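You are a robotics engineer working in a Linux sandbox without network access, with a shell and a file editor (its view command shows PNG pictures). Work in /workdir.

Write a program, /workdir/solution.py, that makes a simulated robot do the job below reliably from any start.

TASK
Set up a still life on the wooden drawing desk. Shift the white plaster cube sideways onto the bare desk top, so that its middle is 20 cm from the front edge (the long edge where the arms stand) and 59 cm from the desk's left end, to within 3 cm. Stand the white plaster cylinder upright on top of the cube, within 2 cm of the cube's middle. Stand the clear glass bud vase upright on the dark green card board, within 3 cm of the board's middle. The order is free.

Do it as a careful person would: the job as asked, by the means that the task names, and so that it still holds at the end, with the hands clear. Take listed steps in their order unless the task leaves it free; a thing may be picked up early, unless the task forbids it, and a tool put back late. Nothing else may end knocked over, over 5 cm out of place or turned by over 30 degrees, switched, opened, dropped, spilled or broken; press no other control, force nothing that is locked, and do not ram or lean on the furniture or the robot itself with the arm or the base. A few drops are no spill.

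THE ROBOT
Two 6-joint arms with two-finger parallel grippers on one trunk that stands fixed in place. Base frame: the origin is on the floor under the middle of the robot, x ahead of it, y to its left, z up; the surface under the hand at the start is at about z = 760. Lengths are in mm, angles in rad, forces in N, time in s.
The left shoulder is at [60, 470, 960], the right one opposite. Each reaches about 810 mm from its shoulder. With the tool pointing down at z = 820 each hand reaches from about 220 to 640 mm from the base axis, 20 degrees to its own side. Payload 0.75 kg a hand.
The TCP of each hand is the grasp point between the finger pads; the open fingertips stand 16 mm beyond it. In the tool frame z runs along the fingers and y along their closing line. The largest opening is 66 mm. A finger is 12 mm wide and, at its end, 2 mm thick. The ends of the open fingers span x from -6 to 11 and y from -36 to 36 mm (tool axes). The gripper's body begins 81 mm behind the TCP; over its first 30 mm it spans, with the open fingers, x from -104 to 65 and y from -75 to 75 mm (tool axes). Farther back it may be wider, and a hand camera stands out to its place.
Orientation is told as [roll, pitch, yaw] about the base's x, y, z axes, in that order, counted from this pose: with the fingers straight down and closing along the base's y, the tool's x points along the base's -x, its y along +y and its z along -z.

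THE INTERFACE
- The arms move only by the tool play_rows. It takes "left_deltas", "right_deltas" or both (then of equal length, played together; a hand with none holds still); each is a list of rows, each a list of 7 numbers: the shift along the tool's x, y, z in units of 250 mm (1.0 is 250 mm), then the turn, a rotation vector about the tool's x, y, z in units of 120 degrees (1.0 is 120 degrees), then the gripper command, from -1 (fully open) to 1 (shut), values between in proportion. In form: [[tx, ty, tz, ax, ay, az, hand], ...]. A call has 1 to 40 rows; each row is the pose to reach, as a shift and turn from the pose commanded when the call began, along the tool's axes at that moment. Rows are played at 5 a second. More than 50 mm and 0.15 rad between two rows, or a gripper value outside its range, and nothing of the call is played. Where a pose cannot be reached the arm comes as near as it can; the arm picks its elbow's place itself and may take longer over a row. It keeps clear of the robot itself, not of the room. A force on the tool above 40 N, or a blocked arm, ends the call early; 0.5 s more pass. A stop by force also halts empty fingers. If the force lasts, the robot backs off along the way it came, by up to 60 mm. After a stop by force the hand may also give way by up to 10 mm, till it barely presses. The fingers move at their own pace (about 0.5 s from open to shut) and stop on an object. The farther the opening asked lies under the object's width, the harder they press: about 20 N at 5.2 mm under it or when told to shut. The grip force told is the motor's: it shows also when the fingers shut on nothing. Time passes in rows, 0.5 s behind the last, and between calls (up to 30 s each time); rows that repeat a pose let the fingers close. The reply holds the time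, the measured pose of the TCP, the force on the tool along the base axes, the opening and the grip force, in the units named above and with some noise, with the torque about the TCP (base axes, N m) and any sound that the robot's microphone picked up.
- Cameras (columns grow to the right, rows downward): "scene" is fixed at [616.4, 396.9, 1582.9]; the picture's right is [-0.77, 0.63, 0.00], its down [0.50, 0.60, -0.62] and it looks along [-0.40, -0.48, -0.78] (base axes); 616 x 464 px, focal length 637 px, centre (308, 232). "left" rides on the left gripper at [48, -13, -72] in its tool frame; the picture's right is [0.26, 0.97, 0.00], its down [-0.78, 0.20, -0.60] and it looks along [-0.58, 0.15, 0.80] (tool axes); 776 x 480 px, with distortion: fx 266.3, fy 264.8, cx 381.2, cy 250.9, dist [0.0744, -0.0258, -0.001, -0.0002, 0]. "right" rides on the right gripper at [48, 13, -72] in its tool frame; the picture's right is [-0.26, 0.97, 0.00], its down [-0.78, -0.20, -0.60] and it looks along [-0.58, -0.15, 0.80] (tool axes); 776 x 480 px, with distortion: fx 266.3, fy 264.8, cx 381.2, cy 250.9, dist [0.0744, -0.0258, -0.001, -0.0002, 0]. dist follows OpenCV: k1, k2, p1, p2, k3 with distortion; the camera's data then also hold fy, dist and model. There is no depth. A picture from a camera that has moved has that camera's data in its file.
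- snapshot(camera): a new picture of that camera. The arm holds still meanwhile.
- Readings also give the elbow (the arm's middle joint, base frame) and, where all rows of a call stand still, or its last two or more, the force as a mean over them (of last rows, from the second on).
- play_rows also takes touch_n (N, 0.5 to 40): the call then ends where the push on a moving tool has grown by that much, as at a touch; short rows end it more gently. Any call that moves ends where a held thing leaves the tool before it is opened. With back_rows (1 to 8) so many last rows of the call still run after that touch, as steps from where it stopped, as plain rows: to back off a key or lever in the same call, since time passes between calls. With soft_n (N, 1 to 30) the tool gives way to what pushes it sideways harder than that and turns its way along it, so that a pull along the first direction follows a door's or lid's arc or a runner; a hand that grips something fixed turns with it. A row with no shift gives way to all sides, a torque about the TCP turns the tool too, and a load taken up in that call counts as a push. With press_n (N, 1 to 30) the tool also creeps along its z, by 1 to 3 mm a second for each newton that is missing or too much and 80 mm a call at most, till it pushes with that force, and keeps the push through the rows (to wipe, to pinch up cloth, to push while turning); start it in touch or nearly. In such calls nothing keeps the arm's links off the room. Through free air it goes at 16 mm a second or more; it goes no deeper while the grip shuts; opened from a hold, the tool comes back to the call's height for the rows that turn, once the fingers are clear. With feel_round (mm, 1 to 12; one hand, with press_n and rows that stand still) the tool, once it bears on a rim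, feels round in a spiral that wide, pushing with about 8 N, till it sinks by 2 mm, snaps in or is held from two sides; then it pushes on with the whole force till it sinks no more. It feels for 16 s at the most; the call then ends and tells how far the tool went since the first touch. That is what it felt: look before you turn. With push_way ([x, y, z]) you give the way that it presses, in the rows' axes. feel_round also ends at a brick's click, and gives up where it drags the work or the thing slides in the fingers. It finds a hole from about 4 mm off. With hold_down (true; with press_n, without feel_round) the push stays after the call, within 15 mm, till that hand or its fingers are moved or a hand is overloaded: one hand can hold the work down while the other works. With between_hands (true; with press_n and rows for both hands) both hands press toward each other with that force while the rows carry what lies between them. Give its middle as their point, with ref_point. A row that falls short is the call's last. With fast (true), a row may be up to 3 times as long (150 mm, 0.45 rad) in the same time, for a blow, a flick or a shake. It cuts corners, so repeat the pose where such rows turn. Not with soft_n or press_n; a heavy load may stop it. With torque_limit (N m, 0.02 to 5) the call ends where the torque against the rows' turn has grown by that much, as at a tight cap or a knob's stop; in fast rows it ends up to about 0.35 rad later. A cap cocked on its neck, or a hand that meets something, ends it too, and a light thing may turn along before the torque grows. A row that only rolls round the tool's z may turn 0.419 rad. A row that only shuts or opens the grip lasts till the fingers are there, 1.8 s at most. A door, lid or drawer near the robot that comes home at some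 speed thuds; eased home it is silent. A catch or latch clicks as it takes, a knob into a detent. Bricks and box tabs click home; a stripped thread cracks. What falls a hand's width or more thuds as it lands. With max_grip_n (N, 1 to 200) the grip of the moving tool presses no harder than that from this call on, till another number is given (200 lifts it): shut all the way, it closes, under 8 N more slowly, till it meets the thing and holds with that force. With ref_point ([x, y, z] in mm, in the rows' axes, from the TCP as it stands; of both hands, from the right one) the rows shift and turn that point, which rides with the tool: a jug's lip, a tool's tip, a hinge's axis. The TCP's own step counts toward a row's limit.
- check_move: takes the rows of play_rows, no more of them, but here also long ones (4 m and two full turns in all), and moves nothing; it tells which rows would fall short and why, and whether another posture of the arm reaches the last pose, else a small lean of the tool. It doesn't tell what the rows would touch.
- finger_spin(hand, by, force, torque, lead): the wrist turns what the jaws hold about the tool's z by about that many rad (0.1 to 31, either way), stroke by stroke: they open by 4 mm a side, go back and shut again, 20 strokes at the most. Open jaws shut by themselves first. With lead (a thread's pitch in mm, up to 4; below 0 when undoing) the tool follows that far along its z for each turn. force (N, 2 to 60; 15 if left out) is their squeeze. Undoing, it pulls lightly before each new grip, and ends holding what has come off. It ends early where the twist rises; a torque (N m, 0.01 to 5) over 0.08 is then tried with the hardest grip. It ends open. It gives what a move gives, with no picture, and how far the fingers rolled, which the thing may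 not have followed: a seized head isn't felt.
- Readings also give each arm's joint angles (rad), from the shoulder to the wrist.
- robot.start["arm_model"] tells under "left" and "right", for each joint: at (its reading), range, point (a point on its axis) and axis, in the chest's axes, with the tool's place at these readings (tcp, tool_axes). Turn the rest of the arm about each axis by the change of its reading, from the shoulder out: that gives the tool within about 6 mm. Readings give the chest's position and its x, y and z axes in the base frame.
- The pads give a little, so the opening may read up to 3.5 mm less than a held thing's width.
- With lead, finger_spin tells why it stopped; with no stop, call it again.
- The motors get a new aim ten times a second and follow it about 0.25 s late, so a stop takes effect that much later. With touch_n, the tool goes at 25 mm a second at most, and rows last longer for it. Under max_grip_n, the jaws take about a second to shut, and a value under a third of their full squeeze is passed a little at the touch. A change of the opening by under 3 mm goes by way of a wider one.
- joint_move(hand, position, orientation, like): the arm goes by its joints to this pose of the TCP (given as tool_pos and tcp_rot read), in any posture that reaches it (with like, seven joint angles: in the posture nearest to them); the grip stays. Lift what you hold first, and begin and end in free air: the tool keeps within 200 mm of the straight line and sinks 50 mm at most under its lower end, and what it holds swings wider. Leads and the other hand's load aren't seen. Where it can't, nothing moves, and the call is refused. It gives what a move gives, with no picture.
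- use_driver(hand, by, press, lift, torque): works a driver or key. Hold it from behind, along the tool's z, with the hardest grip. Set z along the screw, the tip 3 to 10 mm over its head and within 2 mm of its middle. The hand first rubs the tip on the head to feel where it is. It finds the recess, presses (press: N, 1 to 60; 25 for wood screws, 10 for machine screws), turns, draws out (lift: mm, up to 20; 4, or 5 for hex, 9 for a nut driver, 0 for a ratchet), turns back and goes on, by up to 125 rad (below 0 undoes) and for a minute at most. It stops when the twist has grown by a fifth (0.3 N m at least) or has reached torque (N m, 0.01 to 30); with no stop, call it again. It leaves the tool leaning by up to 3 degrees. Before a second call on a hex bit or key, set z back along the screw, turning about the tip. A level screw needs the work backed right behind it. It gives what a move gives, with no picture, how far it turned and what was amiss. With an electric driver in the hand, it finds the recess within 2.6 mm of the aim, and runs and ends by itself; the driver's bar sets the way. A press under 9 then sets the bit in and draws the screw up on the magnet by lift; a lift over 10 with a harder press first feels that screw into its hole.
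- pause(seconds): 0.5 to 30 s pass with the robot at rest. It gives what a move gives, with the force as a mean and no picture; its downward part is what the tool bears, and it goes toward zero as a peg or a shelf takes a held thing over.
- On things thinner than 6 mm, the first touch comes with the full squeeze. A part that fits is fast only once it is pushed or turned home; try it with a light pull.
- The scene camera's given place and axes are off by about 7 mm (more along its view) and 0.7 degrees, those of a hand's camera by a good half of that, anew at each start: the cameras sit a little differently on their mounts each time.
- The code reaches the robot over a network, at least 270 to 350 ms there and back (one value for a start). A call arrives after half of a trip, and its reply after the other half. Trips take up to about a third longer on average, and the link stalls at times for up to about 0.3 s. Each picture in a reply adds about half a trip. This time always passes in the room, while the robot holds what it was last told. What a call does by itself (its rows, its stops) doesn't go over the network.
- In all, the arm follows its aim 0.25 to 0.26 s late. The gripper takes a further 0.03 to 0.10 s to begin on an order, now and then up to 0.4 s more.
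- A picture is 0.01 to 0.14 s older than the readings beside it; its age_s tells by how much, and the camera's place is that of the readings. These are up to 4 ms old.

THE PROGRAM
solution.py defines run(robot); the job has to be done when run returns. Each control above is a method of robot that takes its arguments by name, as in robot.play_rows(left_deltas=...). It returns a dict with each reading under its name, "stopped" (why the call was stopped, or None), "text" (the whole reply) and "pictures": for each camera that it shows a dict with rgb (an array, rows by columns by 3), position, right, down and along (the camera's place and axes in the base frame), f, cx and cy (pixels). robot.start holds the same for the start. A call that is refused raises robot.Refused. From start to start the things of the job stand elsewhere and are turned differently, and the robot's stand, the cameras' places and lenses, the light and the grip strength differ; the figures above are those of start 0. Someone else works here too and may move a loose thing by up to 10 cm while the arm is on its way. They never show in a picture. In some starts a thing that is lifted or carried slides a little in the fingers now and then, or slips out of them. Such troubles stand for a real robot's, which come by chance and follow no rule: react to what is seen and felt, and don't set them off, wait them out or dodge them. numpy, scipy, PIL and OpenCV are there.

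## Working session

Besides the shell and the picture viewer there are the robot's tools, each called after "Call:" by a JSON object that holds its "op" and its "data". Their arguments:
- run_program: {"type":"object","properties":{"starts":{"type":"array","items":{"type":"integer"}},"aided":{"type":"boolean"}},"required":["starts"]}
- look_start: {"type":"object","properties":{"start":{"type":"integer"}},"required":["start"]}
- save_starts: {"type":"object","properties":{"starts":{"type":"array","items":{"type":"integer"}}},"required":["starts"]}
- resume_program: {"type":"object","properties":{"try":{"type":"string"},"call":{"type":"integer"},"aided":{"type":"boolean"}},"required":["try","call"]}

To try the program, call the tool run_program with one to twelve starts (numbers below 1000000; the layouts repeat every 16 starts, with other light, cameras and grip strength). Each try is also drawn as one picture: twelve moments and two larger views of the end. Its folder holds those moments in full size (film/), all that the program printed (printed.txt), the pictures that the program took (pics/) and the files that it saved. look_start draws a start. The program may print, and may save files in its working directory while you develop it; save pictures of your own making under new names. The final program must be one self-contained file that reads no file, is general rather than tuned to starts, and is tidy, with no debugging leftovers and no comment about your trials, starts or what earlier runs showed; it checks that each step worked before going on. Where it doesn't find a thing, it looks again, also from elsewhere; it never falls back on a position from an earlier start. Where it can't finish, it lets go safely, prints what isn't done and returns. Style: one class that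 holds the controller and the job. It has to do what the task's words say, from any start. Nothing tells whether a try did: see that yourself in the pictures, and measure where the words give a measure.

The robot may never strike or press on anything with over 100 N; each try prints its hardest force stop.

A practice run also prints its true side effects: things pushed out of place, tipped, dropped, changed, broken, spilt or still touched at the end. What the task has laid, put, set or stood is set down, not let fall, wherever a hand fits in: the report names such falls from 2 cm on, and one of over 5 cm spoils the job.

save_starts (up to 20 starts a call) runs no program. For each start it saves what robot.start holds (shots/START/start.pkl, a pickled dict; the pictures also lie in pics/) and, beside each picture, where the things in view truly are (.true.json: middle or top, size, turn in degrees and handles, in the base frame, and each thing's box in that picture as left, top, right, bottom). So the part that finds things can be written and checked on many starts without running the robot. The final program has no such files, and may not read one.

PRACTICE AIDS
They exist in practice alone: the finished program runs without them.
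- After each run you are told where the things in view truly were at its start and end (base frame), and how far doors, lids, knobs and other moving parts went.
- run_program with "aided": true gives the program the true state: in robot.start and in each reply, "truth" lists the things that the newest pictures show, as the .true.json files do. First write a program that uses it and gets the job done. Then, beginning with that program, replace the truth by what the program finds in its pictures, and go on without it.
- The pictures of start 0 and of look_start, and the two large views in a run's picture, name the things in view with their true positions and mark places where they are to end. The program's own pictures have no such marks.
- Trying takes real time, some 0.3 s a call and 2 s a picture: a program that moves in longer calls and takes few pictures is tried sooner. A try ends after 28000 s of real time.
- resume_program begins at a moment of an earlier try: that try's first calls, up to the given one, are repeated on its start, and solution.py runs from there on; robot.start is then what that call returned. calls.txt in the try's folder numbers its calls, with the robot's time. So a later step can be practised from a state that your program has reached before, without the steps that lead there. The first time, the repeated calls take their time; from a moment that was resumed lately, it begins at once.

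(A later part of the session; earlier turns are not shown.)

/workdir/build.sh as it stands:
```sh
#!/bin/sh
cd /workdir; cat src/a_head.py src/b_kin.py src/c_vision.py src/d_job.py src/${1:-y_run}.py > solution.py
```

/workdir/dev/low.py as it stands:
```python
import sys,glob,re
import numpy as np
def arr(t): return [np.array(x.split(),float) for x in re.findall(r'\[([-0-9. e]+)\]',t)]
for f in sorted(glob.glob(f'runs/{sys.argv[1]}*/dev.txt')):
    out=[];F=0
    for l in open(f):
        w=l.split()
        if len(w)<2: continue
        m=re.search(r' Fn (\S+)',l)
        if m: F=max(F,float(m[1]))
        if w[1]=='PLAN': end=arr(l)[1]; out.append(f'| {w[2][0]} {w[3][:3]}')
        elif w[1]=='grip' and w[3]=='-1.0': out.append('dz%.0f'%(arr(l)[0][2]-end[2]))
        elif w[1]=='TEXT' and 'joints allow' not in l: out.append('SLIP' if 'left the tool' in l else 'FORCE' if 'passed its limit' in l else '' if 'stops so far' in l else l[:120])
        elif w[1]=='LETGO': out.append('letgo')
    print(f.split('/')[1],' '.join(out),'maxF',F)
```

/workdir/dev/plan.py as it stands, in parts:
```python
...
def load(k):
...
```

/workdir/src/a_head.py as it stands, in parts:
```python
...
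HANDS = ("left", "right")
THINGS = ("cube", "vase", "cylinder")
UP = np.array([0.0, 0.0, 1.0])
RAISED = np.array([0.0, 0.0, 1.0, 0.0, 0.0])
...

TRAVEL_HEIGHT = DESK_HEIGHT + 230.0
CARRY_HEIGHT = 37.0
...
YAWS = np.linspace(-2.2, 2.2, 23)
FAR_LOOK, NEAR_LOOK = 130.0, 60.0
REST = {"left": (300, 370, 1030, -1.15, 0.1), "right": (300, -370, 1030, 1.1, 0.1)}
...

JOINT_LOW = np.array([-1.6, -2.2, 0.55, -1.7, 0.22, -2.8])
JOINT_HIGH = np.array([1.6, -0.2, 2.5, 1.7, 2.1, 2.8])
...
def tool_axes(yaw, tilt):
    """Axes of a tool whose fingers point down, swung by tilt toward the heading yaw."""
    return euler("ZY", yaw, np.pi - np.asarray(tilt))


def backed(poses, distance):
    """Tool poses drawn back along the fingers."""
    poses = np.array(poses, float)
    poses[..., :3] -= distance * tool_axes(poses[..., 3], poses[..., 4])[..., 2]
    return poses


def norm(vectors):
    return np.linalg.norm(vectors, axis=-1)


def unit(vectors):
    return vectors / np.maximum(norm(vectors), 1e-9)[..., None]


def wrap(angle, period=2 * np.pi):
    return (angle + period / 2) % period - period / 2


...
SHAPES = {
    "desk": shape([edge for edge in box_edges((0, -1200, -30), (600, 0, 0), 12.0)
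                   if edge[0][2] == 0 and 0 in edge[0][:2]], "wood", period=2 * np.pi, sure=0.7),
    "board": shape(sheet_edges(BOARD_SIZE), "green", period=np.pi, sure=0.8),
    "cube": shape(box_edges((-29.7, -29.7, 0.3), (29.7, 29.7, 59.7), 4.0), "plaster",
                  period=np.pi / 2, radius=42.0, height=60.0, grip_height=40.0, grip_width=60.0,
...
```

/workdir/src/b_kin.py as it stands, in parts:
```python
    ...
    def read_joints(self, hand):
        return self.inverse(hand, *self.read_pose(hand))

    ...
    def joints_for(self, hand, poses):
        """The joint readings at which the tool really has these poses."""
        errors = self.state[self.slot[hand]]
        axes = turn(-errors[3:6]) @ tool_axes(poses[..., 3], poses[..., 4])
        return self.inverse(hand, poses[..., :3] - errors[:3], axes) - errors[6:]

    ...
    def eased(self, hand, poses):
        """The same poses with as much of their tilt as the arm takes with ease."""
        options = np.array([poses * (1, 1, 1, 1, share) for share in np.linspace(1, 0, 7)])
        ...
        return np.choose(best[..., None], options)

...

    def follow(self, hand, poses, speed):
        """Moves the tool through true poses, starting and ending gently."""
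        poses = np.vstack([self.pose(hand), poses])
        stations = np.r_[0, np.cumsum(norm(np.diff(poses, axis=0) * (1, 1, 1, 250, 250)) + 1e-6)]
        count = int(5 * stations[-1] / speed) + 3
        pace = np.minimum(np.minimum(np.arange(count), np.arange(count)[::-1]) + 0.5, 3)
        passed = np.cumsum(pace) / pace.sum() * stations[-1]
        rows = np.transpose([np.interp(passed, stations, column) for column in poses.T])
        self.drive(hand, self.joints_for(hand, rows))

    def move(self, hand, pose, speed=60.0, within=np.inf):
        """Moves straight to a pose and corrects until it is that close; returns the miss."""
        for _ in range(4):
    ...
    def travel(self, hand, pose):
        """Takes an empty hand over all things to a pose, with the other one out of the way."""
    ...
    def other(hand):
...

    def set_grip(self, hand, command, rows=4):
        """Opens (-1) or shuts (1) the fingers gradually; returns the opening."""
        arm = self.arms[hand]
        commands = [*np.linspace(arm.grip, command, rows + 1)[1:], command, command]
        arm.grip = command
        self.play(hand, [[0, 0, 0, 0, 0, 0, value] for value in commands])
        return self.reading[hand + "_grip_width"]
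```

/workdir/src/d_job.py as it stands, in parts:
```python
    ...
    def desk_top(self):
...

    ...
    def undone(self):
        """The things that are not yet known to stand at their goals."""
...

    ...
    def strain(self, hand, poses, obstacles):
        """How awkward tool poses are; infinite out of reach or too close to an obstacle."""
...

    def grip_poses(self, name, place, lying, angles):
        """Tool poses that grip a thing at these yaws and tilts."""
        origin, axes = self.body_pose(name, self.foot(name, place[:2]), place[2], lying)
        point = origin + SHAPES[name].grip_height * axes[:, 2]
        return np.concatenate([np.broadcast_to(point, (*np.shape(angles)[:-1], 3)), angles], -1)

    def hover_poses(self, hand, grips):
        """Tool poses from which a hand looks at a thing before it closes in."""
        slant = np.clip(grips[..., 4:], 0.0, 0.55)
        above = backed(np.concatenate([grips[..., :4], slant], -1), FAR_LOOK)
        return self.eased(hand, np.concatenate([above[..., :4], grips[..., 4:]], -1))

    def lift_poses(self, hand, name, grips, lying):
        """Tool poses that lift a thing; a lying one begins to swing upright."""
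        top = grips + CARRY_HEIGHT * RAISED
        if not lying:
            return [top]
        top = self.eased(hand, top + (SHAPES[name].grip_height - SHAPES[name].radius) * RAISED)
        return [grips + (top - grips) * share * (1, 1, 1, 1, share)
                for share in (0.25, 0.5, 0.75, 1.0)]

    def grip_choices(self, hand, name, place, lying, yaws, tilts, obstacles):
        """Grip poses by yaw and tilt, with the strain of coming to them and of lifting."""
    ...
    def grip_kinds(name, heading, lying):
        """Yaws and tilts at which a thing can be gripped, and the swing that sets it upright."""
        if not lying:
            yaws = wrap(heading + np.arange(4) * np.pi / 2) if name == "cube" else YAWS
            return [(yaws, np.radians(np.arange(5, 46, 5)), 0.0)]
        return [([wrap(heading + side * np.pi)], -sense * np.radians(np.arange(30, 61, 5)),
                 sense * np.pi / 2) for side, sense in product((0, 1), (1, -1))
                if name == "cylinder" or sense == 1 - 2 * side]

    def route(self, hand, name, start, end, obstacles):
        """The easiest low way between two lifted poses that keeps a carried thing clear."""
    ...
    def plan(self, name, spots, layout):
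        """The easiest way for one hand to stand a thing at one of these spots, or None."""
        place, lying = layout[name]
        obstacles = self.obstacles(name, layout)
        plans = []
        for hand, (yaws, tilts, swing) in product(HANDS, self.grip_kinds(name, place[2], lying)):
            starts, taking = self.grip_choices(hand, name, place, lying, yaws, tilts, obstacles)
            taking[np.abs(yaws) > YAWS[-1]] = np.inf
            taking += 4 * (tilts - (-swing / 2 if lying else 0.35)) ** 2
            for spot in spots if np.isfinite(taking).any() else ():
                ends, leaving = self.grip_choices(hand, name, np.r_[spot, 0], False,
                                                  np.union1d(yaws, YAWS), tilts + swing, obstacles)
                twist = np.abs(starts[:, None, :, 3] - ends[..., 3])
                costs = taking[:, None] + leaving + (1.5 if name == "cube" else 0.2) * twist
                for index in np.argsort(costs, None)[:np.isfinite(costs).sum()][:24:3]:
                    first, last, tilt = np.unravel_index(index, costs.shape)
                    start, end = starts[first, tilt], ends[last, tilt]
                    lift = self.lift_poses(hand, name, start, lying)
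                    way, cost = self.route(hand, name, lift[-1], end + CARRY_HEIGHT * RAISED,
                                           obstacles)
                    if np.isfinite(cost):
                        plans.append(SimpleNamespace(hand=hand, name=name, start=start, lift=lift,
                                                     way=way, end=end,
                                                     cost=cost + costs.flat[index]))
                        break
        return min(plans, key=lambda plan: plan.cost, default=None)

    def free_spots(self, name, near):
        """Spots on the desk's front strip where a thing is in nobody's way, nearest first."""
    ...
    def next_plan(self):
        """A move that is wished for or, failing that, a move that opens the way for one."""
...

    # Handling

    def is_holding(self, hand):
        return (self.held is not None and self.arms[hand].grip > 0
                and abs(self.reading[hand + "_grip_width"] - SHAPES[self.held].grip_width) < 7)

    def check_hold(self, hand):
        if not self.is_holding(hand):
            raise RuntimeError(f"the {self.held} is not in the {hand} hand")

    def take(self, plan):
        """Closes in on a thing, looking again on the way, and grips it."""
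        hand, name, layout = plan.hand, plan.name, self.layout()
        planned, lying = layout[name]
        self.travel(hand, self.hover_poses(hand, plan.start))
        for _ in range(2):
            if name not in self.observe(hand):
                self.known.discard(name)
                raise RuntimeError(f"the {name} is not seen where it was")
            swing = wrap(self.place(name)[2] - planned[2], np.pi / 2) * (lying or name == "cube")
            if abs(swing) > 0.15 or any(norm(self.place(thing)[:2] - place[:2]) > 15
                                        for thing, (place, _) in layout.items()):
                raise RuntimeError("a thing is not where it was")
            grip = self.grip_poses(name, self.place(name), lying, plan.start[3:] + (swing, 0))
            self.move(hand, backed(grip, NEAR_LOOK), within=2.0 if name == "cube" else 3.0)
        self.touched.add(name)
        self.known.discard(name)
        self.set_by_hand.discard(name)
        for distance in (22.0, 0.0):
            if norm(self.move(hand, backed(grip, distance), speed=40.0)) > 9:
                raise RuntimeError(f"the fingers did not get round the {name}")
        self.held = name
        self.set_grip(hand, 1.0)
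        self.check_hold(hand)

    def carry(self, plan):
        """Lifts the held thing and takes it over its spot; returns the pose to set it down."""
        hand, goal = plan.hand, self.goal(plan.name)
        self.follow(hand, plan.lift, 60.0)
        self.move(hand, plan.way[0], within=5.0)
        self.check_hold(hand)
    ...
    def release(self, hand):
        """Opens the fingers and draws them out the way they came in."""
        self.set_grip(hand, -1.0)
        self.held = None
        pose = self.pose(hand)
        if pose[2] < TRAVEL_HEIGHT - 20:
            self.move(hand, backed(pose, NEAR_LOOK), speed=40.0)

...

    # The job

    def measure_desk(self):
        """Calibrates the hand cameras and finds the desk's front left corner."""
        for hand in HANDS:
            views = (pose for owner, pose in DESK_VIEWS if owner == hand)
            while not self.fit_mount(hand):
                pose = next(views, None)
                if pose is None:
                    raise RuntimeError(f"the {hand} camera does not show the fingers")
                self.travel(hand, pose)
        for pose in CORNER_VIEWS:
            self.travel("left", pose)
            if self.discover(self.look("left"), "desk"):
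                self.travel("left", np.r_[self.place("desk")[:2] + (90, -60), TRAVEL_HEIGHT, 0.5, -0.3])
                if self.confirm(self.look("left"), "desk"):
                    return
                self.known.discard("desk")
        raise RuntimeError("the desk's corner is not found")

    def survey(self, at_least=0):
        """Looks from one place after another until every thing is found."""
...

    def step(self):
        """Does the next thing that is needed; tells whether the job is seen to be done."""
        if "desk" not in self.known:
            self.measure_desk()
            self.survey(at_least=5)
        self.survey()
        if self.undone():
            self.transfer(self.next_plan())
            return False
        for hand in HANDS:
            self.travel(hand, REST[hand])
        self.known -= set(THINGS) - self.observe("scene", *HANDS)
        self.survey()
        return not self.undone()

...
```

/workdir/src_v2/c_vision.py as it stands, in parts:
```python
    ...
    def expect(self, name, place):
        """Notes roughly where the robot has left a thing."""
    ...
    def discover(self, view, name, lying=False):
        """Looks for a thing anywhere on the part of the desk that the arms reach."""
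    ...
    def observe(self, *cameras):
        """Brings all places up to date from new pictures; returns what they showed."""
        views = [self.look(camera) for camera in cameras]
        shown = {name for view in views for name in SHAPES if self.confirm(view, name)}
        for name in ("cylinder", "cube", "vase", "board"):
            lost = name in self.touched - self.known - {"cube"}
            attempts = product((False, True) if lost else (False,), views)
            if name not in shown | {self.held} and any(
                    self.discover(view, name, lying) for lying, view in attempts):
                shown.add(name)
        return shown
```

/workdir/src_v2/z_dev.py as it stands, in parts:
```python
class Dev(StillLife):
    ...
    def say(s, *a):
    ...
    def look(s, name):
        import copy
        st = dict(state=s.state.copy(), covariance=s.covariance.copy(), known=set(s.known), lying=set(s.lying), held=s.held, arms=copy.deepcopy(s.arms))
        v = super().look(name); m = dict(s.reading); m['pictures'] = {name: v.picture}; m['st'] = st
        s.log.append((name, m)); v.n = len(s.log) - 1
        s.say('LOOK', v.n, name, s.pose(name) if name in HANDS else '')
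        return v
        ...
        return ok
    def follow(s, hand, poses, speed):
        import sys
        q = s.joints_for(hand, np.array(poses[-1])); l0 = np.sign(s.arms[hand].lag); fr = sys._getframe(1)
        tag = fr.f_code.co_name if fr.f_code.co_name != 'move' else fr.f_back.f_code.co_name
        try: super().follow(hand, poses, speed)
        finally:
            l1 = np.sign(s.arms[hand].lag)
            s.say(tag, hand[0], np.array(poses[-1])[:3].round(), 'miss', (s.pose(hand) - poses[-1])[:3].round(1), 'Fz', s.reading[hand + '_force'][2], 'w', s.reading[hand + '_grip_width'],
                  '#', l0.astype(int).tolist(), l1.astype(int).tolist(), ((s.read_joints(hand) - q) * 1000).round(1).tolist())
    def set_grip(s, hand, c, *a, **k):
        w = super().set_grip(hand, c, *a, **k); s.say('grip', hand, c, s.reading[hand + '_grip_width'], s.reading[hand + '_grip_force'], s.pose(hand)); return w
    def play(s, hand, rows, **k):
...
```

```bash
cd /workdir && python3 - <<'E'
p='src/a_head.py'; t=open(p).read()
t=t.replace('-2.2, 0.55, -1.7','-2.2, 0.7, -1.7')
t=t.replace('        self.held = None\n','        self.in_hand = None\n')
t=t.replace('TRAVEL_HEIGHT = ','MOST_STEPS, MOST_TROUBLES_IN_A_ROW = 30, 7\nTRAVEL_HEIGHT = ',1)
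open(p,'w').write(t)

p='src/b_kin.py'; t=open(p).read()
t=t.replace('''        self.drive(hand, self.joints_for(hand, rows))
''','''        self.drive(hand, self.joints_for(hand, rows))
        if norm(self.pose(hand)[:3] - poses[-1, :3]) > 40:
            raise RuntimeError(f"the {hand} hand did not get where it was sent")
''')
open(p,'w').write(t)

p='src/c_vision.py'; t=open(p).read()
t=t.replace('''        for name in ("cylinder", "cube", "vase", "board"):
            lost = name in self.touched - self.known - {"cube"}
            attempts = product((False, True) if lost else (False,), views)
            if name not in shown | {self.held} and any(
                    self.discover(view, name, lying) for lying, view in attempts):
                shown.add(name)
''','''        for name in ("cylinder", "cube", "vase", "board"):
            if name in shown or self.in_hand and name == self.in_hand.name:
                continue
            may_lie = name in self.touched - self.known - {"cube"}
            attempts = product((False, True) if may_lie else (False,), views)
            if any(self.discover(view, name, lying) for lying, view in attempts):
                shown.add(name)
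''')
open(p,'w').write(t)

p='src/d_job.py'; t=open(p).read()
a=t.index('        slant = np.clip'); b=t.index('    def lift_poses')
t=t[:a]+'''        leaning_back = grips[..., 4:] < 0
        return self.eased(hand, np.where(leaning_back, grips + FAR_LOOK * RAISED,
                                         backed(grips, FAR_LOOK)))

'''+t[b:]
t=t[:t.index('    # Handling')]+'''    # Handling

    def is_holding(self, plan):
        width = self.reading[plan.hand + "_grip_width"]
        return self.arms[plan.hand].grip > 0 and abs(width - SHAPES[plan.name].grip_width) < 7

    def check_hold(self, plan):
        if not self.is_holding(plan):
            raise RuntimeError(f"the {plan.name} is not in the {plan.hand} hand")

    def take(self, plan):
        """Closes in on a thing, looking again on the way, and grips it."""
        hand, name, layout = plan.hand, plan.name, self.layout()
        planned, lying = layout[name]
        self.travel(hand, self.hover_poses(hand, plan.start))
        for _ in range(2):
            if name not in self.observe(hand):
                self.known.discard(name)
                raise RuntimeError(f"the {name} is not seen where it was")
            swing = wrap(self.place(name)[2] - planned[2], np.pi / 2) * (lying or name == "cube")
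            if abs(swing) > 0.15 or any(norm(self.place(thing)[:2] - place[:2]) > 15
                                        for thing, (place, _) in layout.items()):
                raise RuntimeError("a thing is not where it was")
            grip = self.grip_poses(name, self.place(name), lying, plan.start[3:] + (swing, 0))
            self.move(hand, backed(grip, NEAR_LOOK), within=2.0 if name == "cube" else 3.0)
        self.in_hand = plan
        self.touched.add(name)
        self.known.discard(name)
        self.set_by_hand.discard(name)
        for distance in (22.0, 0.0):
            if norm(self.move(hand, backed(grip, distance), speed=40.0)) > 9:
                raise RuntimeError(f"the fingers did not get round the {name}")
        self.set_grip(hand, 1.0)
        self.check_hold(plan)

    def carry(self, plan):
        """Lifts the held thing and takes it over its spot; returns the pose to set it down."""
        hand, goal = plan.hand, self.goal(plan.name)
        self.follow(hand, plan.lift, 60.0)
        self.move(hand, plan.way[0], within=5.0)
        self.check_hold(plan)
        self.follow(hand, plan.way[1:], 90.0)
        self.check_hold(plan)
        end = plan.end.copy()
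        if norm(end[:2] - goal) < 15:
            self.observe(self.other(hand), "scene")
            end[:2] = self.goal(plan.name)
            if norm(end - plan.end) > 25:
                raise RuntimeError(f"the place for the {plan.name} is not where it was")
        return end

    def lower(self, plan, pose):
        """Lowers the held thing until the arm stops following: then it stands."""
        lowest = self.desk_top() + SHAPES[plan.name].grip_height - 15
        due, pose, pressed = pose[2], pose.copy(), 0.0
        while pressed < (6 if pose[2] < due + 3 else 10):
            self.check_hold(plan)
            pose[2] = self.pose(plan.hand)[2] - 5
            if pose[2] < lowest:
                break
            pressed = max(pressed + min(self.move(plan.hand, pose)[2], 5) - 1, 0)

    def release(self, hand):
        """Opens the fingers and draws them out the way they came in."""
        if not any(self.set_grip(hand, -1.0) > 63 for _ in range(3)):
            raise RuntimeError(f"the {hand} hand does not open")
        self.move(hand, backed(self.pose(hand), NEAR_LOOK), speed=40.0)
        self.in_hand = None

    def transfer(self, plan):
        """Moves one thing and sees whether it stands."""
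        hand, name = plan.hand, plan.name
        self.take(plan)
        end = self.carry(plan)
        self.lower(plan, end)
        self.release(hand)
        self.set_by_hand.add(name)
        self.move(hand, self.hover_poses(hand, end), speed=100.0)
        self.expect(name, np.r_[end[:2], self.place(name)[2] + end[3] - plan.start[3]])
        if name not in self.observe(hand):
            self.known.discard(name)

    def carry_aside(self, plan):
        """Takes the held thing over the nearest free spot; returns the pose to set it down."""
        hand, name = plan.hand, plan.name
        here, obstacles = self.pose(hand), self.obstacles(name, self.layout())
        for spot in self.free_spots(name, here[:2])[:40]:
            end = self.grip_poses(name, np.r_[spot, 0], False, (here[3], plan.end[4]))
            way, cost = self.route(hand, name, here, end + CARRY_HEIGHT * RAISED, obstacles)
            if np.isfinite(cost + self.strain(hand, end[None], obstacles)[0]):
                self.follow(hand, way[1:], 60.0)
                return end
        return self.grip_poses(name, here, False, here[3:])

    def let_go(self):
        """Ends a handling that was broken off: sets down what is still held and draws back."""
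        plan = self.in_hand
        if self.is_holding(plan):
            self.lower(plan, self.carry_aside(plan))
        self.release(plan.hand)

'''+t[t.index('    # The job'):]
t=t.replace('''                self.travel("left", np.r_[self.place("desk")[:2] + (90, -60), TRAVEL_HEIGHT, 0.5, -0.3])
''','''                beside = self.place("desk")[:2] + (90, -60)
                self.travel("left", (*beside, TRAVEL_HEIGHT, 0.5, -0.3))
''')
t=t[:t.index('    def step(')]+'''    def park(self):
        for hand in HANDS:
            self.travel(hand, REST[hand])

    def step(self):
        """Does the next thing that is needed; tells whether the job is seen to be done."""
        if "desk" not in self.known:
            self.measure_desk()
            self.survey(at_least=5)
        self.survey()
        if self.undone():
            self.transfer(self.next_plan())
            return False
        self.park()
        self.known -= set(THINGS) - self.observe("scene", *HANDS)
        self.survey()
        return not self.undone()

    def work(self):
        """Takes step after step, starting afresh from what is seen after each trouble."""
        troubles = 0
        for count in range(MOST_STEPS + MOST_TROUBLES_IN_A_ROW):
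            try:
                if self.in_hand:
                    self.let_go()
                if count >= MOST_STEPS or troubles >= MOST_TROUBLES_IN_A_ROW:
                    self.park()
                    break
                if self.step():
                    print("The still life is set up.")
                    return
                troubles = 0
            except (RuntimeError, self.robot.Refused) as trouble:
                print(f"Trouble: {trouble}.")
                troubles += 1
        print("Not done, or not seen in place:", ", ".join(self.undone() or THINGS))
'''
open(p,'w').write(t)

p='src/z_dev.py'; t=open(p).read()
t=t.replace('held=s.held','in_hand=s.in_hand')
a=t.index('    def follow('); b=t.index('    def set_grip')
t=t[:a]+'''    def follow(s, hand, poses, speed):
        import sys
        fr = sys._getframe(1)
        tag = fr.f_code.co_name if fr.f_code.co_name != 'move' else fr.f_back.f_code.co_name
        try: super().follow(hand, poses, speed)
        finally:
            s.say(tag, hand[0], np.array(poses[-1]).round(2).tolist(), 'miss', (s.pose(hand) - poses[-1])[:3].round(1).tolist(), 'Fz', s.reading[hand + '_force'][2], 'Fn %.0f' % norm(s.reading[hand + '_force']), 'w', s.reading[hand + '_grip_width'],
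                  'q', s.read_joints(hand)[2:5].round(2).tolist(), 'lee %.2f' % s.lee)
    def drive(s, hand, route):
        s.lee = np.minimum(route - JOINT_LOW, JOINT_HIGH - route).min(); super().drive(hand, route)
'''+t[b:]
open(p,'w').write(t)
E
sed -i 's/held/in_hand/' dev/rep.py; grep -n 'in_hand' dev/rep.py
python3 dev/plan.py | grep -v '{' | awk '{printf "%s %s", $1,$2; for(i=NF-3;i<=NF;i+=1) if(i!=NF-2) printf " %s",$i; printf "; "} END{print ""}' | sed 's/right cube/\nright cube/g'; time python3 dev/ly.py | cut -c1-400; ./build.sh z_dev
```

```text
right cube 0.80 0.23 0.2s; left cylinder 2.04 0.23 0.2s; left vase 0.38 0.43 3.2s; right vase 1.98 0.23 0.1s; 
right cube 0.79 0.23 0.1s; left cylinder 1.43 0.23 0.3s; left vase 0.64 0.55 4.5s; right vase 2.57 0.13 0.1s; 
right cube 0.78 0.24 0.1s; left vase 4.03 0.11 0.1s; left cylinder 0.89 0.32 0.2s; 
right cube 1.13 0.39 0.1s; left vase 4.26 0.12 0.1s; left cylinder 0.72 0.39 0.1s; 
right cube 0.78 0.24 0.1s; left vase 4.14 0.12 0.1s; left cylinder 0.80 0.39 0.1s; 
right cube 0.80 0.23 0.1s; right cylinder 1.31 0.33 0.3s; left vase 0.39 0.57 3.7s; right vase 1.97 0.23 0.1s; 
right cube 0.78 0.24 0.1s; left vase 4.02 0.12 0.1s; left cylinder 0.90 0.32 0.2s; 
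right cube 0.84 0.48 0.1s; right vase 2.48 0.26 0.1s; left cylinder 1.70 0.31 0.2s; 
right cube 1.34 0.36 0.1s; right vase 2.46 0.21 0.1s; left cylinder 0.90 0.31 0.2s; 
right cube 0.91 0.30 0.1s; right vase 3.81 0.05 0.1s; left cylinder 1.35 0.23 0.1s; 
right cube 1.38 0.24 0.1s; left cylinder 1.05 0.31 0.2s; left vase 0.62 0.60 3.9s; right vase 1.64 0.19 0.1s; 
right cube 0.86 0.32 0.1s; left vase 4.13 0.12 0.1s; left cylinder 0.89 0.33 0.2s; 
right cube 0.56 0.40 0.1s; right vase 3.65 0.06 0.1s; left cylinder 1.11 0.31 0.1s; 
right cube 1.65 0.27 0.1s; right vase 4.32 0.13 0.1s; right cylinder 1.03 0.35 0.2s; 
right cube 0.80 0.23 0.1s; left cylinder 1.48 0.24 0.2s; left vase 0.52 0.53 3.8s; right vase 1.97 0.23 0.1s; 
right cube 1.44 0.22 0.2s; left vase 3.04 0.20 0.1s; left cylinder 0.79 0.44 0.2s; 
cylinder 50 532,73,26:NONE00 515,-47,-59:NONE01 584,26,-142:NONE01 446,301,-21:NONE00 418,244,-31:NONE00 591,-114,131:NONE00 581,-104,84:NONE01 512,-46,-43:NONE01 599,6,-114:NONE01 467,89,-148:NONE01
vase 30 526,208,150:NONE00 513,140,-1:NONE00 366,110,-66:NONE01 597,-145,167:NONE01 516,-145,75:NONE00 541,176,-64:NONE00 320,147,127:NONE00 309,176,116:NONE00 595,199,-27:NONE00 544,316,1:NONE00 531,235,-9:NONE00 512,175,-74:NONE00 341,8,-26:NONE00 551,226,30:NONE00 548,278,-54:NONE00 435,-124,81:NONE01 522,-145,71:NONE00 412,-149,63:NONE00 534,-86,4:NONE00 341,-112,27:NONE00 380,326,153:NONE00 4
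real	0m39.716s
user	0m37.868s
sys	0m2.034s
```

```bash
cd /workdir && python3 - <<'E'
import sys; sys.path.insert(0,'dev')
from plan import *
s,T=load(4)
for P in ([446,301,np.radians(-21)],[418,244,np.radians(-31)],[433,259,2.97-np.pi]):
  for tl in (-30,-20,30):
    g=s.grip_poses('cylinder',np.array(P),True,np.array([P[2],np.radians(tl)]))
    print(g,[s.joints_for('left',p)[2:5] for p in (s.hover_poses('left',g),backed(g,60),g)])
E
```

```text
[462.8  294.55 787.    -0.37  -0.52] [array([ 1.03, -0.01,  1.68]), array([ 0.68, -0.02,  1.84]), array([ 0.95, -0.02,  1.62])]
[462.8  294.55 787.    -0.37  -0.35] [array([ 1.03, -0.01,  1.68]), array([ 0.99, -0.01,  1.55]), array([ 1.15, -0.01,  1.37])]
[462.8  294.55 787.    -0.37   0.52] [array([1.98, 0.04, 0.61]), array([2.05, 0.18, 0.18]), array([1.95, 0.46, 0.07])]
[433.43 234.73 787.    -0.54  -0.52] [array([ 1.01, -0.01,  1.69]), array([ 0.65, -0.01,  1.85]), array([ 0.93, -0.01,  1.62])]
[433.43 234.73 787.    -0.54  -0.35] [array([ 1.01, -0.01,  1.69]), array([ 0.98, -0.01,  1.56]), array([ 1.14, -0.01,  1.37])]
[433.43 234.73 787.    -0.54   0.52] [array([1.98, 0.02, 0.61]), array([2.04, 0.09, 0.18]), array([1.94, 0.22, 0.06])]
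[450.74 255.93 787.    -0.17  -0.52] [array([ 1.01, -0.1 ,  1.67]), array([ 0.67, -0.13,  1.83]), array([ 0.93, -0.13,  1.61])]
[450.74 255.93 787.    -0.17  -0.35] [array([ 1.01, -0.1 ,  1.67]), array([ 0.97, -0.09,  1.55]), array([ 1.13, -0.1 ,  1.36])]
[450.74 255.93 787.    -0.17   0.52] [array([1.99, 0.37, 0.58]), array([1.99, 0.76, 0.33]), array([1.9 , 1.04, 0.24])]
```

```bash
cd /workdir && python3 - <<'E'
p='src/d_job.py'; t=open(p).read()
a=t.index('    def grip_poses'); b=t.index('    def hover_poses')
t=t[:a]+'''    def grip_poses(self, name, place, lying, angles):
        """Tool poses that grip a thing at these yaws and tilts.

        The end of a lying thing that the wrist leans over is to become its top.
        """
        body, angles = SHAPES[name], np.array(angles, float)
        foot = self.foot(name, place[:2])
        fingers = unit(tool_axes(angles[..., 0], angles[..., 1])[..., 2] * (1, 1, 0))
        point = (foot + (body.radius if lying else body.grip_height) * UP
                 - lying * (body.grip_height - body.height / 2) * fingers)
        return np.concatenate([point, angles], -1)

'''+t[b:]
t=t.replace('np.arange(30, 61, 5)','np.arange(20, 71, 5)')
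t=t.replace('np.r_[spot, 0], False, (here[3]','spot, False, (here[3]').replace('''self.grip_choices(hand, name, np.r_[spot, 0], False,
                                                  np.union1d(yaws, YAWS), tilts + swing, obstacles)''','''self.grip_choices(hand, name, spot, False, np.union1d(yaws, YAWS),
                                                  tilts + swing, obstacles)''')
open(p,'w').write(t)
E
python3 dev/ly.py all | cut -c1-1500; ./build.sh z_dev
```

```text
cylinder 52 281,-63,113:0l25/4.6 576,123,83:0l50/5.0 422,304,114:0l-30/1.7 321,223,-168:0l-30/2.1 512,147,-72:0l35/2.1 355,148,53:0l35/1.7 549,322,67:0l40/1.9 502,155,-40:0l25/2.7 308,219,9:0l-25/1.7 407,74,140:0l25/3.4 532,73,26:NONE01 410,118,-58:0l25/3.0 380,286,-98:0l35/1.3 553,195,-94:0l-30/2.3 515,-47,-59:NONE01 362,60,107:0l-25/3.1 335,-49,-34:0l45/2.9 376,-84,29:1r40/4.7 354,199,-108:0l40/1.9 584,26,-142:NONE01 446,301,-21:0l-20/2.2 587,80,-27:0l35/3.3 444,328,162:0l-25/2.1 449,183,-1:0l35/1.7 418,244,-31:0l-20/2.2 526,164,156:0l25/2.5 302,222,154:0l-25/2.4 591,-114,131:NONE00 545,313,-126:0l40/1.8 592,236,116:0l35/2.4 495,299,-84:0l40/2.0 581,-104,84:NONE01 482,135,154:0l25/4.5 339,217,-156:0l-30/1.9 540,155,-87:0l40/2.3 388,235,-99:0l35/1.5 305,45,31:0l40/3.2 475,204,22:0l35/1.5 499,181,165:0l25/2.2 423,101,34:0l-30/2.6 384,294,-164:0l35/1.5 550,46,119:0l-35/4.4 273,76,-152:0l35/2.7 517,258,-134:0l35/1.5 512,-46,-43:NONE01 440,76,172:0l40/3.5 346,275,137:0l-30/1.8 599,6,-114:NONE01 516,255,60:0l40/1.6 588,250,89:0l35/2.8 310,198,77:0l40/1.7 367,38,148:0l35/3.2 427,161,-110:0l-25/2.0 467,89,-148:NONE01 545,159,-178:0l40/2.9 536,271,32:0l35/1.6 432,171,166:0l35/2.2 340,80,88:0l-30/2.4 320,85,-157:0l40/2.7 431,229,-10:0l-20/2.3
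vase 35 526,208,150:1l25/2.0 356,-202,-155:0r30/2.7 513,140,-1:NONE00 366,110,-66:NONE01 412,221,-147:1l40/1.4 597,-145,167:NONE01 453,285,-157:1l40/0.2 411,277,101:1l40/0.2 516,-145,75:NONE00 541,176,-64:NONE00 422,-131,-33:0r-25/2.1 320,147,127:1l20/3.3 309,176,116:1l20/2.6 595,199,-27:NONE00 544,316,1:NONE00 531,235,-9:NONE00 512,175,-74:NONE00 341,8,-26:NONE00 304,296,66:1l35/0.3 551,226,30:NONE00 281,180,25:1l-30/1.4 548,278,-54:NONE00 435,-124,81:NONE01 398,-141,131:0r45/3.3 522,-145,71:NONE00 412,-149,63:NONE00 534,-86,4:NONE00 327,-155,138:0r40/2.7 273,181,78:1l40/0.7 341,-112,27:NONE00 380,326,153:NONE00 363,67,71:1l40/2.1 470,279,-57:NONE00 387,187,31:1l-30/0.5 290,-181,29:0r-30/2.4 374,267,-141:1l40/0.5 335,199,52:1l-30/0.8 523,-197,-53:NONE00 281,-89,160:0r35/2.9 366,203,116:1l30/1.5 501,164,121:1l40/1.9 532,119,149:1l25/2.3 500,-97,89:NONE01 583,-191,-178:0r40/2.0 360,325,-85:1l35/0.6 553,-150,31:NONE00 538,183,173:1l40/2.1 481,271,121:1l40/0.5 488,272,47:1l-30/1.2 383,164,-119:1l35/1.5 458,205,-140:1l30/3.8 492,121,31:NONE00 334,172,70:1l40/1.0 375,265,62:1l40/0.2 419,247,-5:1l-20/1.5 364,130,124:1l20/2.3 316,266,142:NONE00 334,-137,49:NONE01 324,-129,2:0r-25/2.7 548,-127,-153:0r25/3.4
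```

Call:
{"op": "run_program", "data": {"starts": [11,13]}}

```text
start 11: the program ran to its end; ended at 207 s after 94 calls; force stops 0; side effects: none; picture: runs/009_start11/film.png
truly, at the start (base frame, mm): plaster cube middle [430.0, -110.0, 792.0], turned -90.0 degrees; desk front strip top [355.0, -65.0, 760.0], turned -90.0 degrees; plaster cylinder middle [312.0, 140.0, 810.0], turned -86.0 degrees; bud vase middle [474.0, 121.0, 835.0], turned -29.0 degrees; mount board middle [430.0, -110.0, 761.0], turned -90.0 degrees; push pin middle [538.0, -161.0, 773.0], turned -90.0 degrees; push pin middle [538.0, -29.0, 773.0], turned -90.0 degrees; pencil study sheet middle [635.0, -95.0, 760.0], its own corners [[530.0, -21.0, 760.0], [530.0, -169.0, 760.0], [740.0, -169.0, 760.0], [740.0, -21.0, 760.0]], 100% lying open; eraser middle [600.0, 45.0, 766.0], turned -20.0 degrees; push pin middle [555.0, 203.0, 773.0], turned -90.0 degrees
truly, at the end (base frame, mm): plaster cube middle [423.0, 29.0, 790.0], turned -91.0 degrees; desk front strip top [355.0, -65.0, 760.0], turned -90.0 degrees; plaster cylinder middle [312.0, 140.0, 810.0], turned -86.0 degrees; bud vase middle [474.0, 121.0, 835.0], turned -29.0 degrees; mount board middle [430.0, -110.0, 761.0], turned -90.0 degrees; push pin middle [555.0, 203.0, 773.0], turned -90.0 degrees; push pin middle [538.0, -161.0, 773.0], turned -90.0 degrees; wing nut middle [580.0, 567.0, 816.0], turned -90.0 degrees; mount board middle [550.0, -585.0, 761.0], turned -87.0 degrees; spare sheet middle [660.0, -335.0, 760.0], its own corners [[509.0, -234.0, 760.0], [514.0, -444.0, 760.0], [811.0, -436.0, 760.0], [806.0, -226.0, 760.0]], 100% lying open
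truly, parts that move: pen drawer slides from 0 (shut) to 300 (open) mm: 0 at the start, 0 to 0 on the way, 0 at the end
Trouble: the vase is not seen where it was.
Trouble: the vase is not seen where it was.
Trouble: the vase is not seen where it was.
Trouble: the vase is not seen where it was.
Trouble: the vase is not seen where it was.
Trouble: the vase is not seen where it was.
Trouble: the vase is not seen where it was.
Not done, or not seen in place: vase, cylinder

start 13: the program ran to its end; ended at 208 s after 98 calls; force stops 0; side effects: none; picture: runs/009_start13/film.png
truly, at the start (base frame, mm): plaster cube middle [430.0, -160.0, 792.0], turned -90.0 degrees; desk front strip top [355.0, -115.0, 760.0], turned -90.0 degrees; plaster cylinder middle [323.0, 17.0, 810.0], turned 60.0 degrees; bud vase middle [422.0, 97.0, 835.0], turned -99.0 degrees; mount board middle [430.0, -160.0, 761.0], turned -90.0 degrees; push pin middle [555.0, 154.0, 773.0], turned -90.0 degrees; push pin middle [538.0, -79.0, 773.0], turned -90.0 degrees; eraser middle [600.0, -5.0, 766.0], turned -20.0 degrees; push pin middle [538.0, -211.0, 773.0], turned -90.0 degrees; pencil study sheet middle [635.0, -145.0, 760.0], its own corners [[530.0, -71.0, 760.0], [530.0, -219.0, 760.0], [740.0, -219.0, 760.0], [740.0, -71.0, 760.0]], 100% lying open
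truly, at the end (base frame, mm): plaster cube middle [423.0, -18.0, 790.0], turned -66.0 degrees; desk front strip top [355.0, -115.0, 760.0], turned -90.0 degrees; plaster cylinder middle [323.0, 17.0, 810.0], turned 60.0 degrees; bud vase middle [422.0, 97.0, 835.0], turned -99.0 degrees; mount board middle [430.0, -160.0, 761.0], turned -90.0 degrees; block magnet middle [563.0, 386.0, 763.0], turned -66.0 degrees; wing nut middle [580.0, 517.0, 816.0], turned -90.0 degrees; washer middle [580.0, 517.0, 804.0], turned -90.0 degrees; push pin middle [538.0, -211.0, 773.0], turned -90.0 degrees; washer middle [580.0, 517.0, 802.0], turned -90.0 degrees; hex lock nut middle [580.0, 517.0, 797.0], turned -90.0 degrees; push pin middle [555.0, 154.0, 773.0], turned -90.0 degrees
Trouble: the vase is not seen where it was.
Trouble: the vase is not seen where it was.
Trouble: the vase is not seen where it was.
Trouble: the vase is not seen where it was.
Trouble: the vase is not seen where it was.
Trouble: the vase is not seen where it was.
Trouble: the vase is not seen where it was.
Not done, or not seen in place: vase, cylinder
```

```bash
cd /workdir && grep -A9 -m1 'PLAN.*vase' runs/009_start11/dev.txt | cut -c1-200;  grep -A9 -m1 'PLAN.*vase' runs/009_start13/dev.txt | cut -c1-200; python3 dev/low.py 009; cat dev/rep.py
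```

```text
115 PLAN left vase [473.58 122.   877.47  -1.4    0.79] [ 429.56 -108.66  879.47   -1.      0.79] mid [541.57  36.67 936.47  -1.2    0.79] cost 4.09
121 travel r [300.0, -370.0, 1030.0, 1.1, 0.1] miss [-1.8, -2.6, 3.0] Fz 3.9 Fn 14 w 66.0 q [1.86, 0.07, 1.41] lee 0.42
124 travel l [457.95, 212.59, 969.39, -1.4, 0.79] miss [1.7, -1.5, -9.6] Fz 6.3 Fn 7 w 65.8 q [1.6, -0.92, 0.93] lee 0.43
124 LOOK 15 left [459.66 211.45 960.    -1.41   0.77]
124     15 desk conf  ok s1.00 v0.22 [222.37 622.65   0.  ] [221.49 617.63   0.  ]
124     15 board conf  ok s0.98 v0.68 [ 431.26 -110.48    0.  ] [ 429.79 -108.96    0.  ]
124     15 cube conf  ok s0.99 v0.99 [423.58  31.07  -0.02] [423.35  30.56  -0.02]
124     15 vase conf  ok s0.90 v0.96 [473.87 123.06   0.  ] [473.74 122.33   0.  ]
124     15 cylinder DISC  NO s0.29 v0.77 [427.13  92.62   0.  ] 
128 take l [466.53, 164.14, 920.09, -1.4, 0.79] miss [0.7, 0.3, 0.2] Fz 2.6 Fn 16 w 65.8 q [1.57, -1.01, 0.78] lee 0.57
115 PLAN right vase [428.87  95.21 876.29   1.     0.7 ] [ 435.13 -162.64  878.29    1.4     0.7 ] mid [552.   -63.71 935.29   1.2    0.7 ] cost 4.62
121 travel r [383.72, 24.9, 975.88, 1.0, 0.7] miss [-1.0, -0.2, 3.0] Fz 6.8 Fn 8 w 65.9 q [1.24, 0.02, 0.62] lee 0.09
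121 LOOK 15 right [382.78  24.57 978.85   1.     0.7 ]
121     15 desk conf  ok s0.78 v0.37 [230.3  572.88  -0.01] [229.55 570.81  -0.  ]
121     15 vase conf  ok s0.96 v0.97 [431.15  95.22   0.  ] [429.4   95.32   0.  ]
121     15 cylinder DISC  NO s0.33 v0.66 [429.6  90.6   0. ] 
121     15 cube DISC  NO s0.23 v0.73 [431.52 102.5    1.06] 
124 take r [408.56, 62.86, 922.34, 1.0, 0.7] miss [0.7, -0.5, -1.4] Fz 0.8 Fn 19 w 65.9 q [1.07, 0.06, 0.59] lee 0.37
124 LOOK 16 right [409.41  62.28 921.16   1.     0.7 ]
124     16 desk conf  ok s0.80 v0.34 [229.25 568.35  -0.01] [229.17 570.8   -0.  ]
009_start11 | r cub dz-7 | l vas | l vas | l vas | l vas | l vas | l vas | l vas maxF 27.0
009_start13 | r cub dz-1 | r vas | r vas | r vas | r vas | r vas | r vas | r vas maxF 26.0
import sys,time,pickle,copy,os
import numpy as np, cv2
sys.path.insert(0,'dev')
from vis import sheet
np.set_printoptions(suppress=True,linewidth=200,precision=2)
exec(compile(''.join(open('src/'+f).read() for f in ('a_head.py','b_kin.py','c_vision.py','d_job.py')),'solution.py','exec'))
class Stub:
    def __init__(s,start): s.start=start; s.cur=start
    def snapshot(s,camera): return s.cur
def overlay(im,found):
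    e=found.edge
    for u,a,us,c in zip(e.pixels,found.agrees,found.usable,e.clear):
        if c: cv2.circle(im,tuple(np.int32(u*16)),12,(0,200,0) if a else (255,0,0) if us else (0,0,255),-1,cv2.LINE_AA,4)
class Dbg(StillLife):
    fits=[]
    def fit(s,*a):
        loc={}
        def tr(fr,ev,arg):
            if ev=='return' and fr.f_code.co_name=='fit' and 'agrees' in fr.f_locals: loc.update(fr.f_locals)
        sys.setprofile(tr)
        try: f=super().fit(*a)
        finally: sys.setprofile(None)
        if f:
            for k in('edge','agrees','usable','misses'): setattr(f,k,loc[k])
            s.fits.append(f)
        return f
    def accept(s,name,found):
        s.got=found; super().accept(name,found)
_c={}
def log(run):
    if run not in _c: _c.clear(); _c[run]=pickle.load(open(f'runs/{run}/log.pkl','rb'))
    return _c[run]
def at(run,n):
    L=log(run); R=Stub(L[0][1]); s=Dbg(R); c,r=L[n]; R.cur=r; s.reading.update(r)
    s.__dict__.update(copy.deepcopy(r['st'])); return s,s.look(c)
def show(run,n,say=True):
    s,v=at(run,n); im=v.picture['rgb'].copy(); line=f'{run} {n} {v.name}'
    for name in SHAPES:
        s.fits=[]; s.got=None; ok=s.confirm(v,name)
        f=s.got or max(s.fits,key=lambda f:f.support*f.seen,default=None)
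        if f: overlay(im,f); line+=f' | {name[:3]} {"ok" if ok else "NO"} s{f.support:.2f} v{f.seen:.2f} {f.state[s.slot["probe"]][:2].round()}'
    if say: print(line)
    cv2.putText(im,f'{run} {n}',(5,20),0,.6,(255,255,0),2)
    return im,s,v
if __name__=='__main__':
    ims=[]
    for a in sys.argv[1:]:
        if '_' in a: run=a
        elif a.isdigit(): im,s,v=show(run,int(a)); ims.append(im)
        else: ims.append(np.dstack([np.uint8(v.like[a]*255)]*3))
    sheet(ims,'rep',2 if len(ims)<5 else 3, None if len(ims)<5 else 640)
```

```bash
cd /workdir && sed -i 's/s.got=found; super().accept(name,found)/s.got=found; return super().accept(name,found)/' dev/rep.py && grep ' 16 vase' runs/009_start1[13]/dev.txt; python3 dev/rep.py 009_start11 15 16 009_start13 15 16
```

```text
runs/009_start13/dev.txt:124     16 vase conf  NO s0.31 v0.81 [400.64  70.23   0.  ] 
runs/009_start13/dev.txt:124     16 vase DISC  NO s0.22 v0.74 [393.89  76.25   0.  ] 
009_start11 15 left | des ok s1.00 v0.22 [222. 623.] | boa ok s0.98 v0.68 [ 431. -110.] | cub ok s0.99 v0.99 [424.  31.] | vas ok s0.90 v0.96 [474. 123.]
009_start11 16 left | des ok s1.00 v0.21 [220. 631.] | boa ok s0.98 v0.65 [ 430. -110.] | cub ok s0.99 v0.96 [423.  31.]
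009_start13 15 right | des ok s0.78 v0.37 [230. 573.] | vas ok s0.96 v0.97 [431.  95.]
009_start13 16 right | des ok s0.80 v0.34 [229. 568.] | vas NO s0.31 v0.81 [401.  70.]
```

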